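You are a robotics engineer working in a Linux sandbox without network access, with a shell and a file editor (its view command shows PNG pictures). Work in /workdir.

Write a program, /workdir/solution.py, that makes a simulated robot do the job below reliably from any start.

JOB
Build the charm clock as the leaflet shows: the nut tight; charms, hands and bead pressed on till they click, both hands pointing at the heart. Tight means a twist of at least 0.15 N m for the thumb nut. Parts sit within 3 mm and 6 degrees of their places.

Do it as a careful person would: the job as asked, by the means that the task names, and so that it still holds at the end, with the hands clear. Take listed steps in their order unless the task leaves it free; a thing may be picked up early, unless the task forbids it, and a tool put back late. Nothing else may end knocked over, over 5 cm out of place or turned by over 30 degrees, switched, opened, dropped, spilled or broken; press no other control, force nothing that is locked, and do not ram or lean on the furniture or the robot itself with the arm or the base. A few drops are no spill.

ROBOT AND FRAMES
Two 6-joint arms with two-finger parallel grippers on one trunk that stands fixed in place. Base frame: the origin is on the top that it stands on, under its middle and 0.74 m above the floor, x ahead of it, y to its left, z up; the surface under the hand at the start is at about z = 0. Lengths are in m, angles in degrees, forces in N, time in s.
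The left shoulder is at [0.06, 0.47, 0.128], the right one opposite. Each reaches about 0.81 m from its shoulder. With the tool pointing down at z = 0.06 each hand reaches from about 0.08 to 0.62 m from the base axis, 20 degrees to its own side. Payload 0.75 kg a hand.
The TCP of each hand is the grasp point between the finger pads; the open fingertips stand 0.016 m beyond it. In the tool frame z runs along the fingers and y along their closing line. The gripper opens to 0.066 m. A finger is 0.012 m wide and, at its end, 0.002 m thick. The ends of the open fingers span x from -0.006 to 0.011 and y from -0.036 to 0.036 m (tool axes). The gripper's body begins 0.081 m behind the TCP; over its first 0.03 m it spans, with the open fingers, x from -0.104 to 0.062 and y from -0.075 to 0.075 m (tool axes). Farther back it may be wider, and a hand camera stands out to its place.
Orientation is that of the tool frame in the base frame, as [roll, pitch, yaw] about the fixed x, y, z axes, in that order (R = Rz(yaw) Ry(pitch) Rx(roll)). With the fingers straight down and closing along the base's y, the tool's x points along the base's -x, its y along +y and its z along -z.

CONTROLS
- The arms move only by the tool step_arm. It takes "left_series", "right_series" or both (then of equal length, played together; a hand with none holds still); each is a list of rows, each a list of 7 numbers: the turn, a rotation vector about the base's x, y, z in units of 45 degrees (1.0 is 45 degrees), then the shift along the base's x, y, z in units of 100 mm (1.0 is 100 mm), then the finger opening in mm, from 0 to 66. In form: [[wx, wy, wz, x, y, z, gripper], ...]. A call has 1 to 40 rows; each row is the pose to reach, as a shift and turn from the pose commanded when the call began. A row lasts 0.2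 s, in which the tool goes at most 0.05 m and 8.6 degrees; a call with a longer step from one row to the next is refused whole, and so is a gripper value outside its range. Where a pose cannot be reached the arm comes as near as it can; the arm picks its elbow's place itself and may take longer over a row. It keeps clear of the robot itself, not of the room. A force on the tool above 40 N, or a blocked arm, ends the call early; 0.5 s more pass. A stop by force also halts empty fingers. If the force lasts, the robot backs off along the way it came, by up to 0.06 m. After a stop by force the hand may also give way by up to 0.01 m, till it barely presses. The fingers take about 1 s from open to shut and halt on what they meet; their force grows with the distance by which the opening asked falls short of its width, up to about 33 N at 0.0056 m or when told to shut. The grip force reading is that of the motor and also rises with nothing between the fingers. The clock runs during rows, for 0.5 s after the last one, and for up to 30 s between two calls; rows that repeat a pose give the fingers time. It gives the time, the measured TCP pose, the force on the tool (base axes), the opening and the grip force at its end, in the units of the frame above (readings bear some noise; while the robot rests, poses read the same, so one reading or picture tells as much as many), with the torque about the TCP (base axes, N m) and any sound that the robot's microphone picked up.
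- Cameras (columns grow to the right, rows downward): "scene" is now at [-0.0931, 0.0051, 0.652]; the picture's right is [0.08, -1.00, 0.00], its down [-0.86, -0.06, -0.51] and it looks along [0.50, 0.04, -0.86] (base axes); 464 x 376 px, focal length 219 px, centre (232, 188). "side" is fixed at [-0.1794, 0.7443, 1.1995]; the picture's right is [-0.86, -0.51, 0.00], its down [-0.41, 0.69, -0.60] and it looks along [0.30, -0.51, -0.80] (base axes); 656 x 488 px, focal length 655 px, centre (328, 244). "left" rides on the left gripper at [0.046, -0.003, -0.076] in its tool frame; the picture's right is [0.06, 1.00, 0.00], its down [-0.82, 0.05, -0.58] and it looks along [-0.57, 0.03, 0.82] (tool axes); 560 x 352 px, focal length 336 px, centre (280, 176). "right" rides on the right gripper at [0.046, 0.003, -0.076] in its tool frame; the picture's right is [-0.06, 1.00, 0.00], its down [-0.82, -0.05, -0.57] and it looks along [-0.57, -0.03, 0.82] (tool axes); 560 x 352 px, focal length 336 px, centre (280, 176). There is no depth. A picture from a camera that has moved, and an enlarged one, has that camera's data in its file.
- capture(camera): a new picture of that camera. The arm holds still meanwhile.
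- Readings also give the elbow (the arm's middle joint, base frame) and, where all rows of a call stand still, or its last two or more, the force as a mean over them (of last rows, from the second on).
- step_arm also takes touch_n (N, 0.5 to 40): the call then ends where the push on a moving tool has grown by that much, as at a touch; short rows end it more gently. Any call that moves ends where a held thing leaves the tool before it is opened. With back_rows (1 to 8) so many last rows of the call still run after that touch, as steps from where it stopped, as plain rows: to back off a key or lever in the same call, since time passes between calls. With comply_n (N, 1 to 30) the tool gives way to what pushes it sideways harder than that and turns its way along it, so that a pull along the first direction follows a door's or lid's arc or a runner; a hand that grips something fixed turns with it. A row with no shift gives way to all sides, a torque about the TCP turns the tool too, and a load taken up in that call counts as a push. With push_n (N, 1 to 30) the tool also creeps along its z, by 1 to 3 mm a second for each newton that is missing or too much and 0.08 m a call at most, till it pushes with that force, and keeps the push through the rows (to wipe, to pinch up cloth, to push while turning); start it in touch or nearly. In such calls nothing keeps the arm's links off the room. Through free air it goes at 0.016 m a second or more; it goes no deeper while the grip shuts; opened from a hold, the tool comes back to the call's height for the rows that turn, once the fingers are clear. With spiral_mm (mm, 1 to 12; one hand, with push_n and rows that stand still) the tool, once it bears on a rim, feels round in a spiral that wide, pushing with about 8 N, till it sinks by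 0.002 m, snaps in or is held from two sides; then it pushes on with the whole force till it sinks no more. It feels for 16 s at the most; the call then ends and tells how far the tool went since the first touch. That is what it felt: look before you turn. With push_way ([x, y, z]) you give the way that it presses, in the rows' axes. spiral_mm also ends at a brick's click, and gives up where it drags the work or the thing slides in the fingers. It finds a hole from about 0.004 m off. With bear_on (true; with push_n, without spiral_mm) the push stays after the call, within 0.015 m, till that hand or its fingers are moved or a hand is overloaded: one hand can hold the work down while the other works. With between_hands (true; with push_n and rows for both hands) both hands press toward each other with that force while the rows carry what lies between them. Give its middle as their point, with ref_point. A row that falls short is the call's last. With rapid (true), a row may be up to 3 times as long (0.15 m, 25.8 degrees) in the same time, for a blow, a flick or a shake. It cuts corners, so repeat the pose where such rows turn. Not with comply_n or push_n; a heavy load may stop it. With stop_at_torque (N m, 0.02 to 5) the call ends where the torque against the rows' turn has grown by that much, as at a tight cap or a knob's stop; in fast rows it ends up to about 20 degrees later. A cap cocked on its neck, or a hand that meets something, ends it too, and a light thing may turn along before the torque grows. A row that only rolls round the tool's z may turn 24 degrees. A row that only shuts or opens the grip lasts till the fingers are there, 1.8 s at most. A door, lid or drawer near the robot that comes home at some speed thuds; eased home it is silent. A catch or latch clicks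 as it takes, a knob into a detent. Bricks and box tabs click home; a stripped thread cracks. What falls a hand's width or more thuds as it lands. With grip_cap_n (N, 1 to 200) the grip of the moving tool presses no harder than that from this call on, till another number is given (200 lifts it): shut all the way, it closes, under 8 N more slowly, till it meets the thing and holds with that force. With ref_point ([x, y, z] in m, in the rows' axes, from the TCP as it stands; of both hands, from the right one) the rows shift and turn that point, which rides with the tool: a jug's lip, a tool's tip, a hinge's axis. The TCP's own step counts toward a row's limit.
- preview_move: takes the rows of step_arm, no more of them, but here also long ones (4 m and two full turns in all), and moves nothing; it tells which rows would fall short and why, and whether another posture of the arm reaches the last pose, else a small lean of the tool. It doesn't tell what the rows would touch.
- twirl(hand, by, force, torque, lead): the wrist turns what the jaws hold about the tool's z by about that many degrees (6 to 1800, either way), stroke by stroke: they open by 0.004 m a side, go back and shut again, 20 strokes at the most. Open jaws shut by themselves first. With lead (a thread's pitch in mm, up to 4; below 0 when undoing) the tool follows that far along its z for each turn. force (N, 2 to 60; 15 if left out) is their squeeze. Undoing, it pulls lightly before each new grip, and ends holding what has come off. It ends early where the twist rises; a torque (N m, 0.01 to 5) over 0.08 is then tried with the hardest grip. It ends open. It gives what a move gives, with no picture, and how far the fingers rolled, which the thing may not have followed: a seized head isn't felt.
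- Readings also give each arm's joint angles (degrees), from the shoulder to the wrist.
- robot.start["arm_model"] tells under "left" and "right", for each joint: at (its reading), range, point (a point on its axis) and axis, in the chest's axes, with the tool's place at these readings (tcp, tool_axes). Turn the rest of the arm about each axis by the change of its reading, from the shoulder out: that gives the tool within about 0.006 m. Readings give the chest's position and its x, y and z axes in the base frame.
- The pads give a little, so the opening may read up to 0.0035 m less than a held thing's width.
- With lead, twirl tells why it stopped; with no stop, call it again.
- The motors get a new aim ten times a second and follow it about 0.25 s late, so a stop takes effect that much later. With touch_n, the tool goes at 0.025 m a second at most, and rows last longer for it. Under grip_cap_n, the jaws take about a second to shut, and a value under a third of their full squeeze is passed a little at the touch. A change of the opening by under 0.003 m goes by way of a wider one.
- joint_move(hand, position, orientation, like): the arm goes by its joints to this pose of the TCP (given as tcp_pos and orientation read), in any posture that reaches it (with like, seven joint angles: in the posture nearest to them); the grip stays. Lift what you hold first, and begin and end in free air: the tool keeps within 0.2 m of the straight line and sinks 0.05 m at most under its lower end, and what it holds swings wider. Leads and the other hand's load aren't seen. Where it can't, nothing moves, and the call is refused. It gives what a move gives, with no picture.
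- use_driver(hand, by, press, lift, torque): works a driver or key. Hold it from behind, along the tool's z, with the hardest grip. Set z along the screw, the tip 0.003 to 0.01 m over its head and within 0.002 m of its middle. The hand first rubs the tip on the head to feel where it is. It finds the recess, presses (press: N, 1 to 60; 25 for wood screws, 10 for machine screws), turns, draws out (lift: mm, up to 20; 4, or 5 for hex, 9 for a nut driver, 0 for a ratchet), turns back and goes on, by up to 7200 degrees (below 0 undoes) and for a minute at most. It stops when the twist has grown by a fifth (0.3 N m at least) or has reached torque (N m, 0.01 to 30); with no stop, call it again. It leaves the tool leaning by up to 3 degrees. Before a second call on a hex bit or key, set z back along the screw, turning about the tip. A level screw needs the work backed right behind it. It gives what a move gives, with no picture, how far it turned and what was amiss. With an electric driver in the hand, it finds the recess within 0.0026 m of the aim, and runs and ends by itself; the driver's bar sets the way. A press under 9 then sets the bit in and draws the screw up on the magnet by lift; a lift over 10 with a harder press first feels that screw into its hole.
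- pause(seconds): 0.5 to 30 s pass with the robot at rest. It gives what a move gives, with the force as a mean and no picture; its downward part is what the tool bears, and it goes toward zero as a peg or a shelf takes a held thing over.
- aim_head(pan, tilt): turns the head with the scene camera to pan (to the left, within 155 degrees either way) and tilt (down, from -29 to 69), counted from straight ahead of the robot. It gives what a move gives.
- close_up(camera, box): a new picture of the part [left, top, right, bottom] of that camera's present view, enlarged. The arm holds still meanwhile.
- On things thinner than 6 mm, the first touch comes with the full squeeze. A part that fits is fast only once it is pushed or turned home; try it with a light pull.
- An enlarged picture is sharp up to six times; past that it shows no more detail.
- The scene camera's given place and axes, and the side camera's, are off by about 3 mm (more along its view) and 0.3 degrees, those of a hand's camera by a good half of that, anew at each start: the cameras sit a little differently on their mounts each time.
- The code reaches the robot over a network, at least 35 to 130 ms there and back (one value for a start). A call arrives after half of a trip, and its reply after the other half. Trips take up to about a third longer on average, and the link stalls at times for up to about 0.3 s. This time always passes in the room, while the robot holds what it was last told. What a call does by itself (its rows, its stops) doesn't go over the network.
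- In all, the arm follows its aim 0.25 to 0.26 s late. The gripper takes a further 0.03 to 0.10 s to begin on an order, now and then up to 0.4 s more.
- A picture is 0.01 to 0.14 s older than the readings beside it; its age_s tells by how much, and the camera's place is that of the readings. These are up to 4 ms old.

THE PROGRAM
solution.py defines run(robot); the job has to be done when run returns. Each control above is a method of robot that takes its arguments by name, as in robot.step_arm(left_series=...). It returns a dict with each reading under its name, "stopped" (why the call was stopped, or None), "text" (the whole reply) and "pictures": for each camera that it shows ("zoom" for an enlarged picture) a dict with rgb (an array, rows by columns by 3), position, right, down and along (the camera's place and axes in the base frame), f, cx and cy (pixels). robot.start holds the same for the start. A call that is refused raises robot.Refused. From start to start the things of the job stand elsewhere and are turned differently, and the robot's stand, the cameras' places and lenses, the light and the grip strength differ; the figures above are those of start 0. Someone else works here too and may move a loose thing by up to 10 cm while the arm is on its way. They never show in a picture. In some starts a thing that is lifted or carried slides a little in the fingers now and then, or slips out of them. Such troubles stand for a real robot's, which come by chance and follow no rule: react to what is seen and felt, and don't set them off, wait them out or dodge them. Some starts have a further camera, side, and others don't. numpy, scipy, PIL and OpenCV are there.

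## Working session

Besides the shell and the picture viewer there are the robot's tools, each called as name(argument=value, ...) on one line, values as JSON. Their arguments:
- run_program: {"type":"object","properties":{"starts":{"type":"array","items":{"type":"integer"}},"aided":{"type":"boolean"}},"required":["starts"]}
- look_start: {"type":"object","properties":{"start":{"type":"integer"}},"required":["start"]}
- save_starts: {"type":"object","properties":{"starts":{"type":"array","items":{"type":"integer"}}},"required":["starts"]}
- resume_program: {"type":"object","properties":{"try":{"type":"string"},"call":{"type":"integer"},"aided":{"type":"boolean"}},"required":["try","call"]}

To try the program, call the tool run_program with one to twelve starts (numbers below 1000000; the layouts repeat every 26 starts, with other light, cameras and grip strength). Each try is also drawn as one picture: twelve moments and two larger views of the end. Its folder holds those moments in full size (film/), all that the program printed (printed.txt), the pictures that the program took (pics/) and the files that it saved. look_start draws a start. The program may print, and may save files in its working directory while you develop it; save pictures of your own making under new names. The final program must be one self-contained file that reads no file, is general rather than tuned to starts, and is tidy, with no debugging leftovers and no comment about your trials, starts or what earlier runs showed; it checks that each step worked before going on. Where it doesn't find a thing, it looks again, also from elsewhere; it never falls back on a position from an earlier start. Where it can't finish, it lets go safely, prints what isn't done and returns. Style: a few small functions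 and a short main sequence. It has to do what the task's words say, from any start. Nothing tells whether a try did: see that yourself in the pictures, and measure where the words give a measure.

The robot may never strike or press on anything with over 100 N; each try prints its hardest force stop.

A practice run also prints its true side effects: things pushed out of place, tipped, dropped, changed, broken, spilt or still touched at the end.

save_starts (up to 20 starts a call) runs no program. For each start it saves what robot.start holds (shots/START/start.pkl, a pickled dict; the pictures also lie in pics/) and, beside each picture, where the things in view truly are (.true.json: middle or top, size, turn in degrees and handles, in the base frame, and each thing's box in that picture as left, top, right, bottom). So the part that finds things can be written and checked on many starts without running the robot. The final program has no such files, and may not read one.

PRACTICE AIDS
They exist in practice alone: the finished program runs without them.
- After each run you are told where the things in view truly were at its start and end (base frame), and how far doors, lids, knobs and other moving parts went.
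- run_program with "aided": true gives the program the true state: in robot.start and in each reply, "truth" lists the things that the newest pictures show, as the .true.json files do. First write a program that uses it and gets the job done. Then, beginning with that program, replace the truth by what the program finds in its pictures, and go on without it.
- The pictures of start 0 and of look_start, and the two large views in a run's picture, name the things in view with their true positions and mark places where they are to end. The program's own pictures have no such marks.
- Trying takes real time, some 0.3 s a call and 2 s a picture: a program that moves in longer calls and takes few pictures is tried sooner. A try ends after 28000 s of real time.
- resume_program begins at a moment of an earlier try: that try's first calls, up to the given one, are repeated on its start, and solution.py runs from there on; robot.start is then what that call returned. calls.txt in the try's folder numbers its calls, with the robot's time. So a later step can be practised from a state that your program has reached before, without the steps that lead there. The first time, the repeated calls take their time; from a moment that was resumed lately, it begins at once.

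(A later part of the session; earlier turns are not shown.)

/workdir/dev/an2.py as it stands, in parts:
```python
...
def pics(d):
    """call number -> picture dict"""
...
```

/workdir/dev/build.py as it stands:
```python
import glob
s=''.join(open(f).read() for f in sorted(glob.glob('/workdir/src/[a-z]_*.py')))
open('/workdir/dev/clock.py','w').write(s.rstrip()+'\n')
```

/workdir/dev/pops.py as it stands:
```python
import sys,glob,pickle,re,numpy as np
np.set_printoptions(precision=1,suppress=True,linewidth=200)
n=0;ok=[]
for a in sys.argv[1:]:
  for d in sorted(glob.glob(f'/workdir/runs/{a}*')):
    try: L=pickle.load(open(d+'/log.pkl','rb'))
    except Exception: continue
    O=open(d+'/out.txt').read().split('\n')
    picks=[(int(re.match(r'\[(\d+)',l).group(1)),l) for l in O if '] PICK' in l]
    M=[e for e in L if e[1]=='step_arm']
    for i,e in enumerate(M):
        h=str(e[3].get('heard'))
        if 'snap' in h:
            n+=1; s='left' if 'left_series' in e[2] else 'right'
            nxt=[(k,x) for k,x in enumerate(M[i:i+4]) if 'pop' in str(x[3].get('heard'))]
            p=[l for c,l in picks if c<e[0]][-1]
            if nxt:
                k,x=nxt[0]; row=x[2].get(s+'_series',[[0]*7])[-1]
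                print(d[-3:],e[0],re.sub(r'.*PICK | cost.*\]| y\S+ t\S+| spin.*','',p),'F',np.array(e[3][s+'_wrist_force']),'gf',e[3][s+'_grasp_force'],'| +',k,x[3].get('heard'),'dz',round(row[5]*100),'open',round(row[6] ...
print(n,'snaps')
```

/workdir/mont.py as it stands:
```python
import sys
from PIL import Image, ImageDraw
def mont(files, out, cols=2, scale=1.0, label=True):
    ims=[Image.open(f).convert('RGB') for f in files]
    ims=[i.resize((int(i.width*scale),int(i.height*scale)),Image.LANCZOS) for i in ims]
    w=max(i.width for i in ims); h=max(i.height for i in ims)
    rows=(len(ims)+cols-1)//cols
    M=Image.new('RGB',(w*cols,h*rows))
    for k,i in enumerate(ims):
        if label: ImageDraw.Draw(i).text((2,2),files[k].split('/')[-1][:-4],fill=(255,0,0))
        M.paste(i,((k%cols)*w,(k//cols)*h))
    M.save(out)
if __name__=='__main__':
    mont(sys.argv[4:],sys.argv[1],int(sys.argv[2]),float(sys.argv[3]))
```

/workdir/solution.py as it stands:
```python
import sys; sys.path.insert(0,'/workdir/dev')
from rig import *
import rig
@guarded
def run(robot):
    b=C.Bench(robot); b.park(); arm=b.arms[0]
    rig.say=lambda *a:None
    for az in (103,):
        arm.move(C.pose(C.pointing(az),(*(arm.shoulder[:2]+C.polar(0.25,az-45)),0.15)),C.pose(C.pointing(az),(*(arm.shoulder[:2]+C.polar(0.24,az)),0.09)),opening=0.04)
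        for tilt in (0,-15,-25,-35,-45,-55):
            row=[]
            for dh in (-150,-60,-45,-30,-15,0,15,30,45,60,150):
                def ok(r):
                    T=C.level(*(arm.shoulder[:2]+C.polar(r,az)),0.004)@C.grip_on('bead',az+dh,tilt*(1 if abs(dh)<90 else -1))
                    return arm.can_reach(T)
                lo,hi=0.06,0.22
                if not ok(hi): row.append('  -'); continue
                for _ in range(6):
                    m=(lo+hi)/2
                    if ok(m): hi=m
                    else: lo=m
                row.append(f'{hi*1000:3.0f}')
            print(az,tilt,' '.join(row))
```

```bash
cd /workdir && python3 dev/build.py && cp dev/clock.py solution.py && python3 dev/pops.py 036 && cat dev/base.py | head -60
```

```text
163 382 blue flower right heading 20 tilt -10 F [0.5 0.8 2.6] gf 29.7 | + 1 pop dz 0 open 34
163 576 blue flower left heading -188 tilt 0 F [-0.2  1.4 10.8] gf 30.2 | + 2 pop dz 0 open 34
163 641 star left heading 54 tilt 0 F [1.4 1.9 2.6] gf 30.1 | + 1 pop dz 0 open 31
163 1215 pink flower left heading -71 tilt -28 F [-5.7  4.2 16.6] gf 29.6 | + 1 pop dz 7 open 0
174 246 star left heading -119 tilt 0 F [-1.1  2.6 12.8] gf 33.0 | + 3 pop dz 40 open 31
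175 282 star right heading -227 tilt 0 F [-0.7 -0.6  4.1] gf 32.8 | + 1 pop dz 0 open 31
180 267 star left heading -31 tilt 0 F [-0.4  0.6  2.6] gf 31.7 | + 1 pop dz 0 open 31
180 384 blue flower left heading -87 tilt -10 F [-0.4  1.7  4.6] gf 31.8 | + 2 pop dz 40 open 34
165 snaps
import numpy as np, pickle, os, sys, time
from scipy.spatial.transform import Rotation as Rot
np.set_printoptions(precision=4, suppress=True, linewidth=160)
SH={'left':np.array([0.06,0.47,0.128]),'right':np.array([0.06,-0.47,0.128])}
def proj(c, p):
    d = np.array(p) - c['position']
    z = d @ c['along']
    return np.stack([c['cx'] + c['f']*(d@c['right'])/z, c['cy'] + c['f']*(d@c['down'])/z],-1)
def down(yaw, tilt=0):
    return Rot.from_euler('z', yaw, degrees=True)*Rot.from_euler('y', -tilt, degrees=True)*Rot.from_euler('xyz',[180,0,180],degrees=True)
class Log:
    def __init__(s, robot):
        s.robot=robot; s.last=robot.start; s.log=[]; s.start=robot.start; s.Refused=robot.Refused; s.n=0
    def __getattr__(s, name):
        def f(**kw):
            s.n+=1
            r=getattr(s.robot,name)(**kw)
            if 'left_tcp_pos' in r: s.last=r
            e={k:v for k,v in r.items() if k!='pictures'}
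            e['pictures']={k:{a:b for a,b in v.items() if a!='rgb'} for k,v in r.get('pictures',{}).items()}
            s.log.append((s.n,name,kw,e,{k:v for k,v in s.last.items() if k not in('pictures','text','truth')}))
            return r
        return f
    def save(s): pickle.dump(s.log,open('log.pkl','wb'))
class Arm:
    def __init__(s, robot, h):
        s.robot, s.h = robot, h; s.g=robot.last[h+'_width']*1000; s.g=min(66,s.g)
    @property
    def p(s): return np.array(s.robot.last[s.h+'_tcp_pos'])
    @property
    def R(s): return Rot.from_euler('xyz', s.robot.last[s.h+'_orientation'], degrees=True)
    def rel(s, d, w=(0,0,0), g=None, step=0.04, hold=1, say=True, **kw):
        g = s.g if g is None else g
        d=np.array(d,float); w=np.array(w,float)
        n = int(max(1, np.ceil(np.linalg.norm(d)/step), np.ceil(np.degrees(np.linalg.norm(w))/8)))
        rows = [list(np.degrees(w)/45*i/n)+list(d*10*i/n)+[g] for i in range(1,n+1)]
        r = s.robot.step_arm(**{s.h+'_series': rows+[rows[-1]]*hold}, **kw)
        s.g=g
        if say: s.say(r)
        return r
    def say(s,r):
        h=s.h
        print(s.robot.n, h, 't',r['t'], r[h+'_tcp_pos'], r[h+'_orientation'], 'F',r[h+'_wrist_force'],'T',r[h+'_wrist_torque'],'w',r[h+'_width'],r[h+'_grasp_force'], r['stopped'], {k:v for k,v in r.items() if not k.startswith(('left','right','chest','head')) and k not in('t','text','pictures','stopped','truth')})
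    def go(s, p, R, g=None, it=1, **kw):
        for i in range(it):
            r=s.rel(np.array(p)-s.p, (R*s.R.inv()).as_rotvec(), g, **kw)
        return r
    def cam(s): return s.robot.capture(camera=s.h)['pictures'][s.h]
def zoom(robot, cam, c, p, z):
    u=proj(c,p); H,W=c['rgb'].shape[:2]; w,h=W/z,H/z
    x=int(np.clip(u[0]-w/2,0,W-w)); y=int(np.clip(u[1]-h/2,0,H-h))
    return robot.close_up(camera=cam, box=[x,y,int(x+w),int(y+h)])['pictures']['zoom']
def viewpose(target, yaw, tilt, dist, v=110):
    R=down(yaw,tilt)
    ray=np.array([-0.57,0,0.82])+ (v-176)/336*np.array([-0.82,0,-0.57]); ray/=np.linalg.norm(ray)
    return np.array(target)-R.apply(np.array([0.046,0,-0.076])+dist*ray), R
J6=[0,1,3,4,5,6]
class Kin:
    def __init__(s, start, h):
        m=start['arm_model'][h]; o=np.array(start['chest position'])
```

run_program(starts=[210])

```text
start 210: the program ran to its end; ended at 628 s after 655 calls; force stops 0; side effects: none; picture: runs/039_start210/film.png
truly, at the start (base frame, m): clock case middle [0.343, -0.039, 0.037], turned -89.0 degrees; clock dial middle [0.265, 0.302, 0.016], turned 103.0 degrees; thumb nut middle [0.244, -0.267, 0.005], turned 166.0 degrees; flower charm middle [0.059, -0.177, 0.006], turned 87.0 degrees; star charm middle [0.108, -0.229, 0.006], turned 79.0 degrees; flower charm middle [0.062, -0.339, 0.006], turned 81.0 degrees; heart charm middle [0.337, -0.509, 0.006], turned -179.0 degrees; flower charm middle [0.291, -0.218, 0.006], turned -70.0 degrees; flower charm middle [0.308, -0.314, 0.006], turned -21.0 degrees; star charm middle [0.232, -0.33, 0.006], turned -67.0 degrees; flower charm middle [0.195, -0.414, 0.006], turned -62.0 degrees; flower charm middle [0.38, -0.219, 0.006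], turned 20.0 degrees; star charm middle [0.222, -0.184, 0.006], turned 118.0 degrees; flower charm middle [0.383, -0.381, 0.006], turned -141.0 degrees; flower charm middle [0.38, -0.463, 0.006], turned -85.0 degrees; hour hand middle [0.172, 0.075, 0.005], turned 16.0 degrees
truly, at the end (base frame, m): clock case middle [0.338, -0.048, 0.037], turned -79.0 degrees; clock dial middle [0.338, -0.047, 0.032], turned -80.0 degrees; thumb nut middle [0.338, -0.048, 0.044], turned 155.0 degrees; flower charm middle [0.314, -0.116, 0.036], turned 65.0 degrees; star charm middle [0.352, -0.118, 0.036], turned 64.0 degrees; flower charm middle [0.394, 0.002, 0.036], turned 136.0 degrees; heart charm middle [0.411, -0.033, 0.036], turned -79.0 degrees; flower charm middle [0.386, -0.104, 0.036], turned -79.0 degrees; flower charm middle [0.409, -0.072, 0.036], turned -7.0 degrees; star charm middle [0.326, 0.026, 0.036], turned -7.0 degrees; flower charm middle [0.289, 0.01, 0.036], turned 136.0 degrees; flower charm middle [0.363, 0.024, 0.036], turned 65.0 degrees; star charm middle [0.264, -0.059, 0.036], turned 137.0 degrees; flower charm middle [0.269, -0.023, 0.036], turned -79.0 degrees; flower charm middle [0.283, -0.095, 0.036], turned -7.0 degrees; hour hand middle [0.357, -0.044, 0.055], turned -79.0 degrees
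The clock is built.
```

```bash
cd /workdir && for x in "163 382" "163 641" "175 282" "180 267" "163 576" "174 246" "180 384"; do set -- $x; echo "== $1 $2"; awk -F'[\\[|]' -v n=$2 '$2>=n-4 && $2<=n+3' runs/036_start$1/out.txt | cut -c1-170 | tail -9; done
```

```text
== 163 382
[382|423s]    r cmd[ 0.0  0.3 -3.5]0° got[-0.3  0.4 -2.6] z48.4 F[0.5 0.8 2.6] Tz-0.05 w26.7 snap
[382|423s]  lowered to [ 0.4  0.2 -0.3] [-0.9  0.0 -0.9] F3
[383|424s] EVENT pop None
[383|424s]    r cmd[0.0 0.0 0.0]0° got[-1.9  1.3  0.1] z48.5 F[-0.6 -0.5  5.7] Tz-0.03 w33.6 pop
[383|424s]  release roll -46.7
[384|425s]    r cmd[ 0.0  0.0 40.0]0° got[ 0.2 -2.1 19.6] z68.1 F[ 0.0 -0.3 -1.8] Tz0.00 w33.6 
[384|425s] DONE blue flower at 10
[384|425s] TAKE_STOCK clicks 7 done 10
[385|429s]    r cmd[  70.2 -509.1  211.9]26° got[  69.3 -506.7  229.1] z297.2 F[-2.4 -0.3 -1.5] Tz-0.04 w33.6 
== 163 641
[641|699s]    l cmd[-0.3 -0.1 -3.5]0° got[ 0.2  0.3 -1.7] z47.5 F[1.4 1.9 2.6] Tz0.02 w24.4 snap
[641|699s]  lowered to [-0.7 -0.5  1.6] [0.2 0.2 0.4] F3
[642|700s] EVENT pop None
[642|700s]    l cmd[0.0 0.0 0.0]0° got[-0.4  0.1 -0.5] z47.0 F[-1.4  2.4  6.7] Tz-0.02 w31.3 pop
[642|700s]  release roll 110.5
[643|701s]    l cmd[ 0.0  0.0 40.0]0° got[-2.3  1.5 25.6] z72.6 F[-0.3  0.4 -1.1] Tz0.01 w31.6 
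[643|701s] DONE star at 6
[643|701s] TAKE_STOCK clicks 6 done 9
[644|704s]    l cmd[ -6.7 317.4 207.4]62° got[ -3.6 313.3 211.2] z283.8 F[-0.2 -0.1 -1.8] Tz0.00 w31.6 
== 175 282
[282|305s]    r cmd[ 0.1  0.4 -3.5]0° got[-0.3  0.1 -1.6] z48.0 F[-0.7 -0.6  4.1] Tz0.02 w24.1 snap
[282|305s]  lowered to [ 0.5  0.6 -0.0] [-0.3  0.2 -0.7] F4
[283|307s] EVENT pop None
[283|307s]    r cmd[0.0 0.0 0.0]0° got[0.2 0.2 0.1] z48.1 F[ 0.1 -0.8  0.0] Tz-0.02 w31.2 pop
[283|307s]  release roll 78.1
[284|308s]    r cmd[ 0.0  0.0 40.0]0° got[-0.2 -4.8 20.2] z68.3 F[ 0.3 -0.5 -2.4] Tz0.03 w31.2 
[284|308s] DONE star at 3
[284|308s] TAKE_STOCK clicks 1 done 4
[285|312s]    r cmd[  68.7 -406.2  211.7]142° got[  67.6 -399.3  225.9] z294.2 F[-2.7 -0.5 -1.9] Tz0.05 w31.2 
== 180 267
[267|309s]    l cmd[-0.2  0.3 -3.5]0° got[-0.2  0.2 -3.2] z47.4 F[-0.4  0.6  2.6] Tz0.01 w24.2 snap
[267|309s]  lowered to [-0.2  0.4 -1.0] [ 0.3  0.0 -0.1] F3
[268|311s] EVENT pop None
[268|311s]    l cmd[0.0 0.0 0.0]0° got[ 0.5  1.1 -0.2] z47.2 F[-0.7  0.4  1.5] Tz-0.01 w31.2 pop
[268|311s]  release roll 48.0
[269|312s]    l cmd[ 0.0  0.0 40.0]0° got[-3.7  2.8 24.5] z71.7 F[ 0.1  0.3 -3.2] Tz0.02 w31.3 
[269|312s] DONE star at 3
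[269|312s] TAKE_STOCK clicks 1 done 4
[270|315s]    l cmd[ 25.6 310.8 208.3]4° got[ 26.5 305.5 217.6] z289.3 F[-1.8  0.2 -2.7] Tz0.02 w31.3 
== 163 576
[576|632s]    l cmd[ 0.1  0.6 -3.5]0° got[ 0.3  0.3 -0.9] z47.6 F[-0.2  1.4 10.8] Tz-0.02 w26.5 snap
[576|632s]  lowered to [-0.1  0.7  0.4] [ 0.4 -0.2 -0.4] F11
[577|633s]    l cmd[0.0 0.0 4.3]0° got[0.0 0.1 0.0] z47.6 F[ 0.0 -1.8  7.0] Tz-0.03 w26.5 
[578|635s] EVENT pop None
[578|635s]    l cmd[0.0 0.0 0.0]0° got[0.1 0.0 0.2] z47.8 F[-0.7 -0.3  0.2] Tz0.00 w33.6 pop
[578|635s]  release roll -54.6
[579|637s]    l cmd[ 0.0  0.0 40.0]0° got[-1.2  4.2 24.7] z72.5 F[-0.4 -0.7 -1.8] Tz-0.01 w33.6 
[579|637s] DONE blue flower at 10
[579|637s] TAKE_STOCK clicks 7 done 10
== 174 246
[246|269s]    l cmd[ 0.0 -0.2 -3.5]0° got[ 0.1 -0.2 -1.1] z45.7 F[-1.1  2.6 12.8] Tz-0.02 w24.4 snap
[246|269s]  lowered to [-0.0 -0.2  0.0] [ 0.9  0.1 -0.0] F13
[247|270s]    l cmd[0.0 0.0 5.1]0° got[0.0 0.1 0.0] z45.7 F[ 0.2 -3.3  1.6] Tz0.05 w24.3 
[248|271s]    l cmd[0.0 0.0 0.0]0° got[-0.4  1.5  0.0] z45.7 F[ 0.6 -0.4  0.2] Tz0.01 w31.3 
[248|271s]  release roll -60.5
[249|272s] EVENT pop None
[249|272s]    l cmd[ 0.0  0.0 40.0]0° got[-0.1  3.2 33.4] z79.1 F[-0.9  0.8 -2.0] Tz0.00 w31.3 pop
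[249|272s] DONE star at 3
[249|272s] TAKE_STOCK clicks 1 done 4
== 180 384
[384|432s]    l cmd[-0.7 -0.1 -3.5]0° got[-0.5  0.0 -3.3] z49.4 F[-0.4  1.7  4.6] Tz-0.02 w26.6 snap
[384|432s]  lowered to [-0.7 -0.2 -1.9] [ 0.5 -0.8  0.1] F5
[385|434s]    l cmd[0.0 0.0 0.0]0° got[-0.2  0.1 -0.7] z48.7 F[-0.1  0.4  0.3] Tz-0.01 w33.3 
[385|434s]  release roll -50.3
[386|435s] EVENT pop None
[386|435s]    l cmd[ 0.0  0.0 40.0]0° got[-2.7  3.8 26.4] z75.1 F[ 0.4 -0.9 -1.8] Tz0.01 w33.3 pop
[386|435s] DONE blue flower at 1
[386|435s] TAKE_STOCK clicks 4 done 7
[387|439s]    l cmd[ 99.7 346.3 204.9]109° got[ 99.8 341.3 212.0] z287.1 F[-2.5 -0.2 -3.6] Tz0.00 w33.3 
```

```bash
cd /workdir && cat > dev/pops2.py <<'E'
import sys,glob,pickle,re,numpy as np
np.set_printoptions(precision=1,suppress=True,linewidth=200)
for a in sys.argv[1:]:
  for d in sorted(glob.glob(f'/workdir/runs/{a}*')):
    try: L=pickle.load(open(d+'/log.pkl','rb'))
    except Exception: continue
    O=open(d+'/out.txt').read().split('\n')
    picks=[(int(re.match(r'\[(\d+)',l).group(1)),l) for l in O if '] PICK' in l]
    M=[e for e in L if e[1]=='step_arm']; out=[]
    for i,e in enumerate(M):
        if 'snap' in str(e[3].get('heard')):
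            s='left' if 'left_series' in e[2] else 'right'
            pop=[k for k,x in enumerate(M[i:i+4]) if 'pop' in str(x[3].get('heard'))]
            p=[l for c,l in picks if c<e[0]][-1].split()[2]
            out.append(f"{p[:2]}{e[3][s+'_wrist_force'][2]:.0f}"+('S' if 'spiral_mm' in e[2] else '')+('*' if pop else ''))
    print(d[-3:],'slid',sum('SLID' in l or 'slipped' in l for l in O),' '.join(out))
E
python3 dev/pops2.py 028 036; python3 - <<'E'
import pickle,numpy as np
for st,n in ((163,382),(163,576),(163,641),(174,246),(175,282),(180,267),(180,384)):
    L=pickle.load(open(f'/workdir/runs/036_start{st}/log.pkl','rb'))
    e=[x for x in L if x[0]==n][0]; s='left' if 'left_series' in e[2] else 'right'; p=np.array(e[3][s+'_tcp_pos'])
    print(st,n,'torque',e[3][s+'_wrist_torque'],end=' ')
    def near(x):
        ts=[t for t in x[3].get('truth') or [] if 'charm' in t['name']]
        return ts and min(ts,key=lambda t:np.linalg.norm(np.array(t['centre'])-p))
    b=[near(x) for x in L if x[0]<n and near(x)][-1]
    a=[near(x) for x in L if x[0]>n+3 and near(x) and np.linalg.norm(np.array(near(x)['centre'][:2])-b['centre'][:2])<0.008][0]
    print(b['name'],b['centre'],b['yaw'],b['tilt'],'->',a['centre'],a['yaw'],a['tilt'])
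E
```

```text
130 slid 3 he4 st10 st10 st8 bl9 bl2 bl4 bl6 pi14 pi11 pi4 pi7 ho8 mi10 be3
131 slid 0 
133 slid 3 he11 st13 st2 st12 bl11 bl5 bl4 bl2 pi10 pi14 pi6 pi10 ho10 mi13 be1
135 slid 0 he11 st8 st9 st11 bl6 bl9 bl6 bl10 pi2 pi8 pi9 pi5 ho8 mi7 be13
136 slid 1 he7 st8 st4 st6 bl14 bl9 bl4 bl5 pi11 pi14 pi12 pi6 ho2 mi6 be9
140 slid 1 he6 st12 st10 st12 bl7 bl13 bl3 bl6 pi7 pi4 pi3 pi12 ho10 mi9 be10
157 slid 0 
158 slid 1 he7 st12 st12 st11 bl12 bl3 bl10 bl10 pi8 pi13 pi7 pi7 ho-1S mi4 be4
160 slid 0 he10 st3 st7 st11 bl12 bl4 bl5 bl8 pi4 pi13 pi8 pi3 ho11 mi13 be3
163 slid 7 he7 st5 st6 st2 bl4 bl2 bl6 bl3* st3 st11 bl11* st3* st5 st15 st11 he8 st6 st12 st6 bl4 pi9 pi17*
164 slid 1 he3S st5 st9 st6 bl9 bl4 bl8 bl6 pi12 pi-2S pi1 pi8 ho7 mi10 be5S
165 slid 2 he4 st3 st10 st7 bl11 bl8 bl12 bl7 pi8 pi3 pi8 pi7 ho2 mi2 be12
169 slid 0 he8 st1 st10 st3 bl3 bl6 bl11 bl2 pi9 pi3 pi7 pi14 ho14 mi11 be8
172 slid 6 
174 slid 3 he3 st13* he6 st5 st5 st9 bl9 bl12 bl15 bl3 pi13 pi1S pi14 pi4 ho1S mi15 be9
175 slid 2 he9 st4* st7 st12 st1S bl8 bl5 bl4 bl9 pi13 pi11 pi8 pi12
178 slid 1 he8 st14 st5 st5 bl7 bl2S bl10 bl4 pi10 pi8 pi4 pi3 ho3 mi0S be0S
180 slid 1 he6 st3* st4 st8 st4 bl5* st7 st11 st5 st5 st12 st1 bl4 bl4 bl3 bl7 pi4 pi9 pi7 pi10 ho8 mi6 be3
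163 382 torque [-0.26, 0.13, -0.05] flower charm [0.259, 0.039, 0.039] -171.0 2 -> [0.259, 0.039, 0.036] -170.0 0
163 576 torque [0.33, 0.24, -0.02] flower charm [0.264, 0.044, 0.037] -102.0 1 -> [0.265, 0.044, 0.037] -101.0 0
163 641 torque [0.08, 0.03, 0.02] star charm [0.337, 0.153, 0.038] 115.0 1 -> [0.337, 0.153, 0.037] 116.0 0
174 246 torque [0.07, 0.1, -0.02] star charm [0.104, 0.195, 0.037] -11.0 2 -> [0.103, 0.199, 0.036] -11.0 0
175 282 torque [-0.19, 0.29, 0.02] star charm [0.258, -0.053, 0.038] 51.0 1 -> [0.257, -0.053, 0.037] 31.0 0
180 267 torque [0.07, 0.03, 0.01] star charm [0.305, 0.156, 0.04] 16.0 0 -> [0.305, 0.156, 0.037] 4.0 0
180 384 torque [0.11, 0.0, -0.02] flower charm [0.236, 0.123, 0.04] 17.0 1 -> [0.235, 0.123, 0.037] 32.0 0
```

```bash
cd /workdir && grep -A4 ' snap' runs/028_start133/out.txt | cut -c1-140 | sed -n 1,32p; python3 - <<'E'
import pickle,glob,numpy as np
# drift on opening and on rising, after a snap
for run in ('028','036'):
    A=[];B=[]
    for d in glob.glob(f'/workdir/runs/{run}*'):
        L=pickle.load(open(d+'/log.pkl','rb')); M=[e for e in L if e[1]=='step_arm']
        for i,e in enumerate(M[:-4]):
            if 'snap' in str(e[3].get('heard')):
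                s='left' if 'left_series' in e[2] else 'right'
                k=next((k for k in range(1,4) if M[i+k][2].get(s+'_series',[[0]*7])[-1][6]>0),None)
                if k: 
                    p=[np.array(M[i+j][3][s+'_tcp_pos'])*1000 for j in (k-1,k,k+1)]
                    A.append([np.linalg.norm((p[1]-p[0])[:2]),(p[1]-p[0])[2],np.linalg.norm((p[2]-p[1])[:2]),(p[2]-p[1])[2]])
    print(run,len(A)); print(np.percentile(A,[5,25,50,75,95],axis=0).round(1))
E
```

```text
[272|239s]    r cmd[-0.3  0.0 -3.5]0° got[-0.4  0.0 -0.8] z48.2 F[-2.1 -2.5 11.1] Tz-0.10 w24.6 snap
[272|239s]  lowered to [-0.2  0.1 -1.5] [-1.3 -0.1 -0.4] F11
[273|240s]    r cmd[0.0 0.0 4.4]0° got[0.0 0.0 0.0] z48.2 F[-1.0 -0.3  5.0] Tz-0.01 w24.6 
[274|241s]    r cmd[0.0 0.0 0.0]0° got[ 0.0 -0.8 -0.8] z47.4 F[-0.6  0.7  0.8] Tz-0.01 w31.7 
[275|242s]    r cmd[ 0.0  0.0 40.0]0° got[-1.3 -3.9 22.3] z69.7 F[ 1.5  0.3 -2.6] Tz0.04 w31.7 
--
[299|266s]    r cmd[ 0.2  0.2 -3.5]0° got[-0.2 -0.3 -1.3] z47.5 F[-0.9 -3.2 13.1] Tz0.05 w24.3 snap
[299|266s]  lowered to [0.6 0.6 0.4] [ 0.2  0.1 -0.9] F13
[300|267s]    r cmd[0.0 0.0 5.2]0° got[0.0 0.0 0.0] z47.5 F[-0.8 -0.6  2.0] Tz-0.03 w24.3 
[301|268s]    r cmd[0.0 0.0 0.0]0° got[ 0.5 -0.2 -0.1] z47.4 F[ 0.1 -0.2 -0.1] Tz-0.01 w31.5 
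[302|269s]    r cmd[ 0.0  0.0 40.0]0° got[-1.1 -2.7 29.2] z76.6 F[ 0.4  1.0 -2.0] Tz-0.05 w31.5 
--
[342|305s]    r cmd[-0.3 -0.2 -3.5]0° got[ 0.1  0.2 -2.6] z48.3 F[-0.9 -0.6  2.5] Tz0.02 w24.2 snap
[342|305s]  lowered to [-0.7 -0.5 -0.3] [-0.2  0.1  0.2] F2
[343|306s]    r cmd[0.0 0.0 0.0]0° got[-0.2 -0.3 -1.2] z47.1 F[-0.3  1.4  1.7] Tz0.00 w31.3 
[344|307s]    r cmd[ 0.0  0.0 40.0]0° got[-1.0 -4.6 23.2] z70.3 F[ 0.6  0.9 -2.3] Tz0.01 w31.3 
[344|307s] DONE star at 6
--
[365|327s]    r cmd[-0.5 -0.1 -3.5]0° got[ 0.2  0.2 -1.2] z47.0 F[-0.4 -0.4 11.7] Tz0.06 w24.6 snap
[365|327s]  lowered to [-1.0 -0.3  1.1] [-0.5  0.7  0.5] F12
[366|328s]    r cmd[0.0 0.0 4.7]0° got[0.0 0.0 0.0] z47.0 F[0.0 1.8 5.3] Tz0.05 w24.6 
[367|329s]    r cmd[0.0 0.0 0.0]0° got[-0.5 -1.7 -0.4] z46.6 F[ 0.2 -3.3  1.8] Tz0.03 w31.2 
[368|330s]    r cmd[ 0.0  0.0 40.0]0° got[-1.5 -2.9 19.3] z65.9 F[ 0.0  2.2 -1.9] Tz0.02 w31.3 
--
[390|350s]    r cmd[ 0.1  0.1 -3.5]0° got[ 0.0  0.2 -2.0] z46.4 F[ 0.4 -0.2 10.7] Tz0.01 w26.4 snap
[390|350s]  lowered to [ 0.1 -0.0  0.1] [-1.0  0.6  0.3] F11
[391|351s]    r cmd[0.0 0.0 4.3]0° got[-0.1  0.0  0.0] z46.4 F[1.0 1.0 3.7] Tz0.00 w26.4 
[392|352s]    r cmd[0.0 0.0 0.0]0° got[-0.3 -0.1 -0.3] z46.1 F[1.0 1.4 3.7] Tz0.00 w33.4 
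[393|353s]    r cmd[ 0.0  0.0 40.0]0° got[-1.4 -3.3 25.1] z71.2 F[-0.3  1.2 -2.4] Tz0.00 w33.4 
--
[414|373s]    r cmd[ 0.3  0.1 -3.5]0° got[ 0.2 -0.4 -2.9] z46.5 F[ 0.3 -3.5  4.9] Tz-0.01 w26.5 snap
[414|373s]  lowered to [0.3 0.6 0.1] [-0.4  0.5 -0.5] F5
028 73
[[ 0.2 -2.   1.4 18.2]
 [ 0.4 -1.2  2.4 21.2]
 [ 0.7 -0.7  2.9 22.7]
 [ 1.2 -0.2  3.7 25.5]
 [ 2.2  0.1  4.8 29. ]]
036 160
[[ 0.1 -2.4  1.2 16.9]
 [ 0.3 -1.2  2.4 21. ]
 [ 0.7 -0.3  3.2 24.1]
 [ 1.4  0.   4.2 27. ]
 [ 2.3  0.1  5.3 35. ]]
```

```bash
cd /workdir && grep -h -E 'TILTED|slipped out' runs/02[2-9]*/out.txt runs/03*/out.txt /dev/null -H | sed 's/runs.//; s/.out.txt//' | grep -v -E '!! (see_held|line_up|travel)' | cut -c1-130 | head -50
```

```text
036_start163:[938|1000s] !! set_down the star slipped out
036_start163:[938|1000s] !! take_stock the star slipped out
036_start163:[958|1021s] !! park the heart slipped out
036_start163:[958|1021s] !! find_clock the heart slipped out
036_start163:[958|1021s] !! take_stock the heart slipped out
036_start163:[1003|1071s] TILTED flower charm [0.283, 0.076, 0.039] 17
036_start172:[275|261s] !! press_fit the heart slipped out
036_start172:[281|268s] TILTED heart charm [0.068, -0.261, 0.006] 180
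036_start172:[361|396s] TILTED heart charm [0.249, -0.284, 0.006] 180
036_start172:[614|808s] !! park the heart slipped out
036_start172:[614|808s] !! find_clock the heart slipped out
036_start172:[614|808s] !! take_stock the heart slipped out
036_start174:[23|17s] !! seat_dial the dial slipped out
036_start175:[434|449s] !! press_fit the blue flower slipped out
036_start175:[771|672s] !! press_fit the hour hand slipped out
036_start175:[776|676s] TILTED hour hand [0.201, 0.173, 0.003] 171
036_start175:[868|781s] TILTED hour hand [0.15, 0.158, 0.003] 171
036_start175:[962|919s] TILTED hour hand [0.161, 0.187, 0.003] 171
036_start175:[1052|1047s] TILTED hour hand [0.26, 0.234, 0.003] 171
036_start175:[1141|1174s] TILTED hour hand [0.293, 0.267, 0.003] 171
036_start175:[1232|1298s] TILTED hour hand [0.393, 0.402, 0.003] 171
```

```bash
cd /workdir && grep -H -E 'EVENT' runs/02[2-9]*/out.txt runs/03*/out.txt | grep -v 'EVENT pop None' | sed 's/runs.//; s/.out.txt//' | cut -c1-150 | head -40
```

```text
027_start112:[22|19s] EVENT None stopped in row 6 (left hand): the held thing left the tool; the commanded pose is now the measured one
027_start122:[21|20s] EVENT None stopped in row 14 (left hand): the held thing left the tool; the commanded pose is now the measured one
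027_start122:[151|146s] EVENT None stopped in row 8 (left hand): the held thing left the tool; the commanded pose is now the measured one
027_start122:[343|397s] EVENT None stopped in row 11 (right hand): the held thing left the tool; the commanded pose is now the measured one
027_start55:[448|442s] EVENT thud stopped in row 15 (right hand): the held thing left the tool; the commanded pose is now the measured one
033_start133:[483|530s] EVENT snap stopped in row 3 (left hand): it sank and bears again, or is held from two sides; the commanded pose is now the mea
033_start133:[510|559s] EVENT snap stopped in row 3 (left hand): it sank and bears again, or is held from two sides; the commanded pose is now the mea
033_start133:[520|571s] EVENT snap stopped in row 3 (left hand): it sank and bears again, or is held from two sides; the commanded pose is now the mea
033_start133:[532|587s] EVENT snap stopped in row 3 (left hand): it sank and bears again, or is held from two sides; the commanded pose is now the mea
033_start133:[557|631s] EVENT snap stopped in row 3 (left hand): it sank and bears again, or is held from two sides; the commanded pose is now the mea
033_start133:[596|677s] EVENT snap stopped in row 3 (right hand): it sank and bears again, or is held from two sides; the commanded pose is now the me
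033_start133:[742|830s] EVENT snap stopped in row 3 (right hand): it sank and bears again, or is held from two sides; the commanded pose is now the me
033_start133:[794|889s] EVENT snap stopped in row 3 (right hand): it sank and bears again, or is held from two sides; the commanded pose is now the me
033_start136:[344|356s] EVENT snap stopped in row 3 (left hand): it sank and bears again, or is held from two sides; the commanded pose is now the mea
033_start136:[436|465s] EVENT snap stopped in row 3 (left hand): it sank and bears again, or is held from two sides; the commanded pose is now the mea
033_start140:[243|284s] EVENT snap stopped in row 3 (left hand): it sank and bears again, or is held from two sides; the commanded pose is now the mea
036_start160:[47|42s] EVENT None stopped in row 1 (left hand): the force on the tool passed its limit at 42 N (the readings are from after the stop); 
036_start163:[925|991s] EVENT thud None
036_start163:[938|1000s] EVENT None stopped in row 1 (left hand): the held thing left the tool; the commanded pose is now the measured one
036_start163:[958|1021s] EVENT None stopped in row 5 (left hand): the held thing left the tool; the commanded pose is now the measured one
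036_start172:[275|261s] EVENT None stopped in row 10 (right hand): the held thing left the tool; the commanded pose is now the measured one
036_start172:[614|808s] EVENT thud stopped in row 13 (right hand): the held thing left the tool; the commanded pose is now the measured one
036_start174:[23|17s] EVENT None stopped in row 10 (left hand): the held thing left the tool; the commanded pose is now the measured one
036_start175:[434|449s] EVENT None stopped in row 10 (right hand): the held thing left the tool; the commanded pose is now the measured one
036_start175:[771|672s] EVENT thud stopped in row 12 (left hand): the held thing left the tool; the commanded pose is now the measured one
```

```bash
cd /workdir && grep -n -E 'PICK|sight heart|SET_DOWN' runs/036_start172/out.txt | sed -n 1,200p | awk -F'[\\[|]' '$2>280 && $2<330' | cut -c1-140 | head; ls runs/036_start172/pics | awk -F_ '$1>=290 && $1<=310' | head -30; cat dev/an2.py | head -30
```

```text
251:[293|268s] PICK heart right cost 0.7 at [  69.7 -259.1    0.0] y132.4 t0.0 heading 89 tilt 0 spin 0
253:[295|283s]  sight heart [  64.6 -248.1    4.1] y135.1 t0.7 d [-5.1 10.9  4.1] share 1.00
256:[298|285s]  sight heart [  64.1 -247.4    4.2] y135.6 t1.1 d [-0.6  0.7  0.1] share 0.99
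259:[301|287s]  sight heart [  62.9 -247.5    3.8] y135.7 t1.0 d [-1.1 -0.1 -0.4] share 0.98
290_zoom.json
290_zoom.png
291_zoom.json
291_zoom.png
292_zoom.json
292_zoom.png
296_right.json
296_right.png
298_right.json
298_right.png
301_right.json
301_right.png
309_scene.json
309_scene.png
310_zoom.json
310_zoom.png
import sys,json,glob,pickle,re
sys.path.insert(0,'/workdir/dev')
import numpy as np, cv2, clock as C
np.set_printoptions(precision=2, suppress=True, linewidth=200)
def pics(d):
    """call number -> picture dict"""
    log=pickle.load(open(d+'/log.pkl','rb')); files=sorted(glob.glob(d+'/pics/*.json'),key=lambda f:int(re.match(r'\d+',f.split('/')[-1]).group()))
    files=[f for f in files if 'true' not in f]; meta=[(f,json.load(open(f))) for f in files]
    out={}; k=0
    for n,name,kw,e,last in log:
        if name in('capture','close_up'):
            p=dict(list(e['pictures'].values())[0])
            for j in range(k,len(meta)):
                if np.allclose(meta[j][1]['position'],p['position'],atol=2e-4) and abs(meta[j][1]['f']-p['f'])<0.6 and abs(meta[j][1]['cx']-p['cx'])<0.6 and abs(meta[j][1]['cy']-p['cy'])<0.6:
                    p['file']=meta[j][0][:-5]+'.png'; k=j+1; break
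            out[n]=(p,last,kw)
    return out
def view(P,n):
    p=dict(P[n][0]); p['rgb']=cv2.imread(p['file'])[...,::-1]; return C.View(p)
```

```bash
cd /workdir && ls runs/036_start175/pics | awk -F_ '$1>=780 && $1<=800' | grep png | tr '\n' ' '; python3 - <<'E'
import cv2,numpy as np,glob
a=cv2.imread('/workdir/runs/036_start172/pics/296_right.png'); b=cv2.imread('/workdir/runs/036_start172/pics/301_right.png')
fs=[f for f in sorted(glob.glob('/workdir/runs/036_start175/pics/*left.png')) if 780<=int(f.split('/')[-1].split('_')[0])<=800]
c=cv2.imread(fs[0]); d=cv2.imread(fs[1])
cv2.imwrite('/workdir/m.png',np.vstack([np.hstack([a,b]),np.hstack([c,d])]))
E
```

```text
780_right.png 784_right.png 788_right.png 793_right.png 796_right.png Traceback (most recent call last):
  File "<stdin>", line 4, in <module>
IndexError: list index out of range
```

View /workdir/m.png

```text
The path /workdir/m.png does not exist. Please provide a valid path.
```

```bash
cd /workdir && python3 mont.py m.png 2 1 runs/036_start172/pics/296_right.png runs/036_start172/pics/301_right.png runs/036_start175/pics/780_right.png runs/036_start175/pics/784_right.png
```

```text
(no output)
```

View /workdir/m.png

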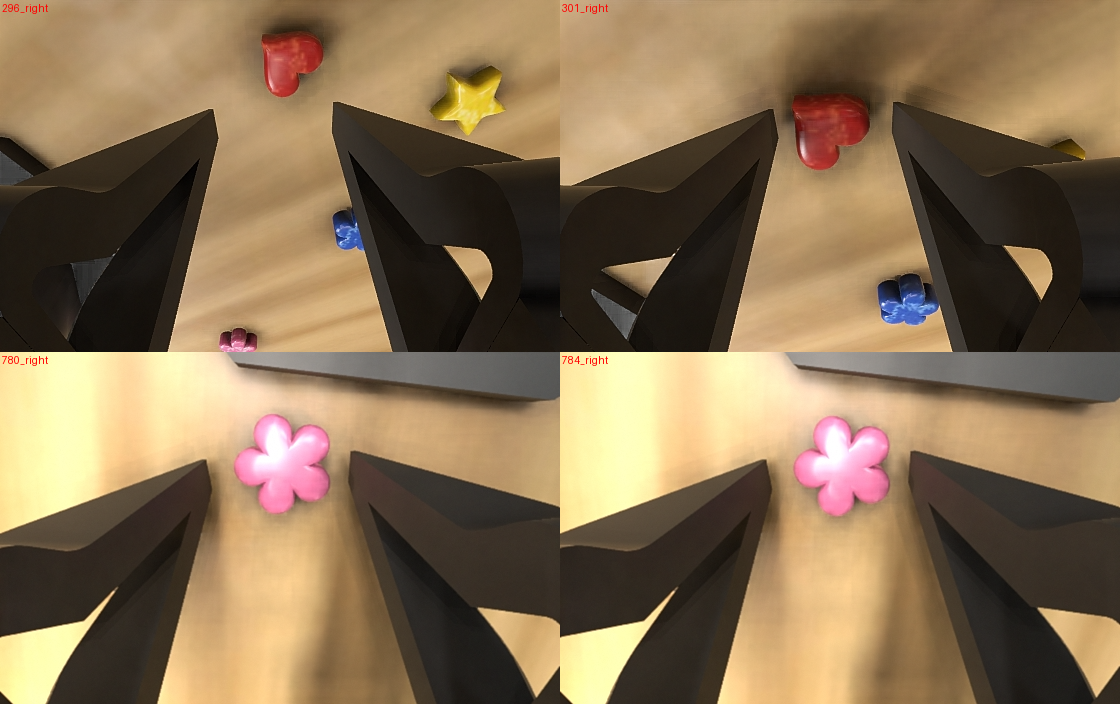

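```bash
cd /workdir && python3 - <<'E'
from dev.an2 import *
import subprocess
P=pics('/workdir/runs/036_start172'); fs=[P[295][0]['file'],P[301][0]['file']]
P=pics('/workdir/runs/036_start175'); ns=[n for n in P if 776<n<830 and P[n][2].get('camera') in('left','right')][:2]
fs+=[P[n][0]['file'] for n in ns]
subprocess.run(['python3','mont.py','m.png','2','1',*fs])
E
```

```text
(no output)
```

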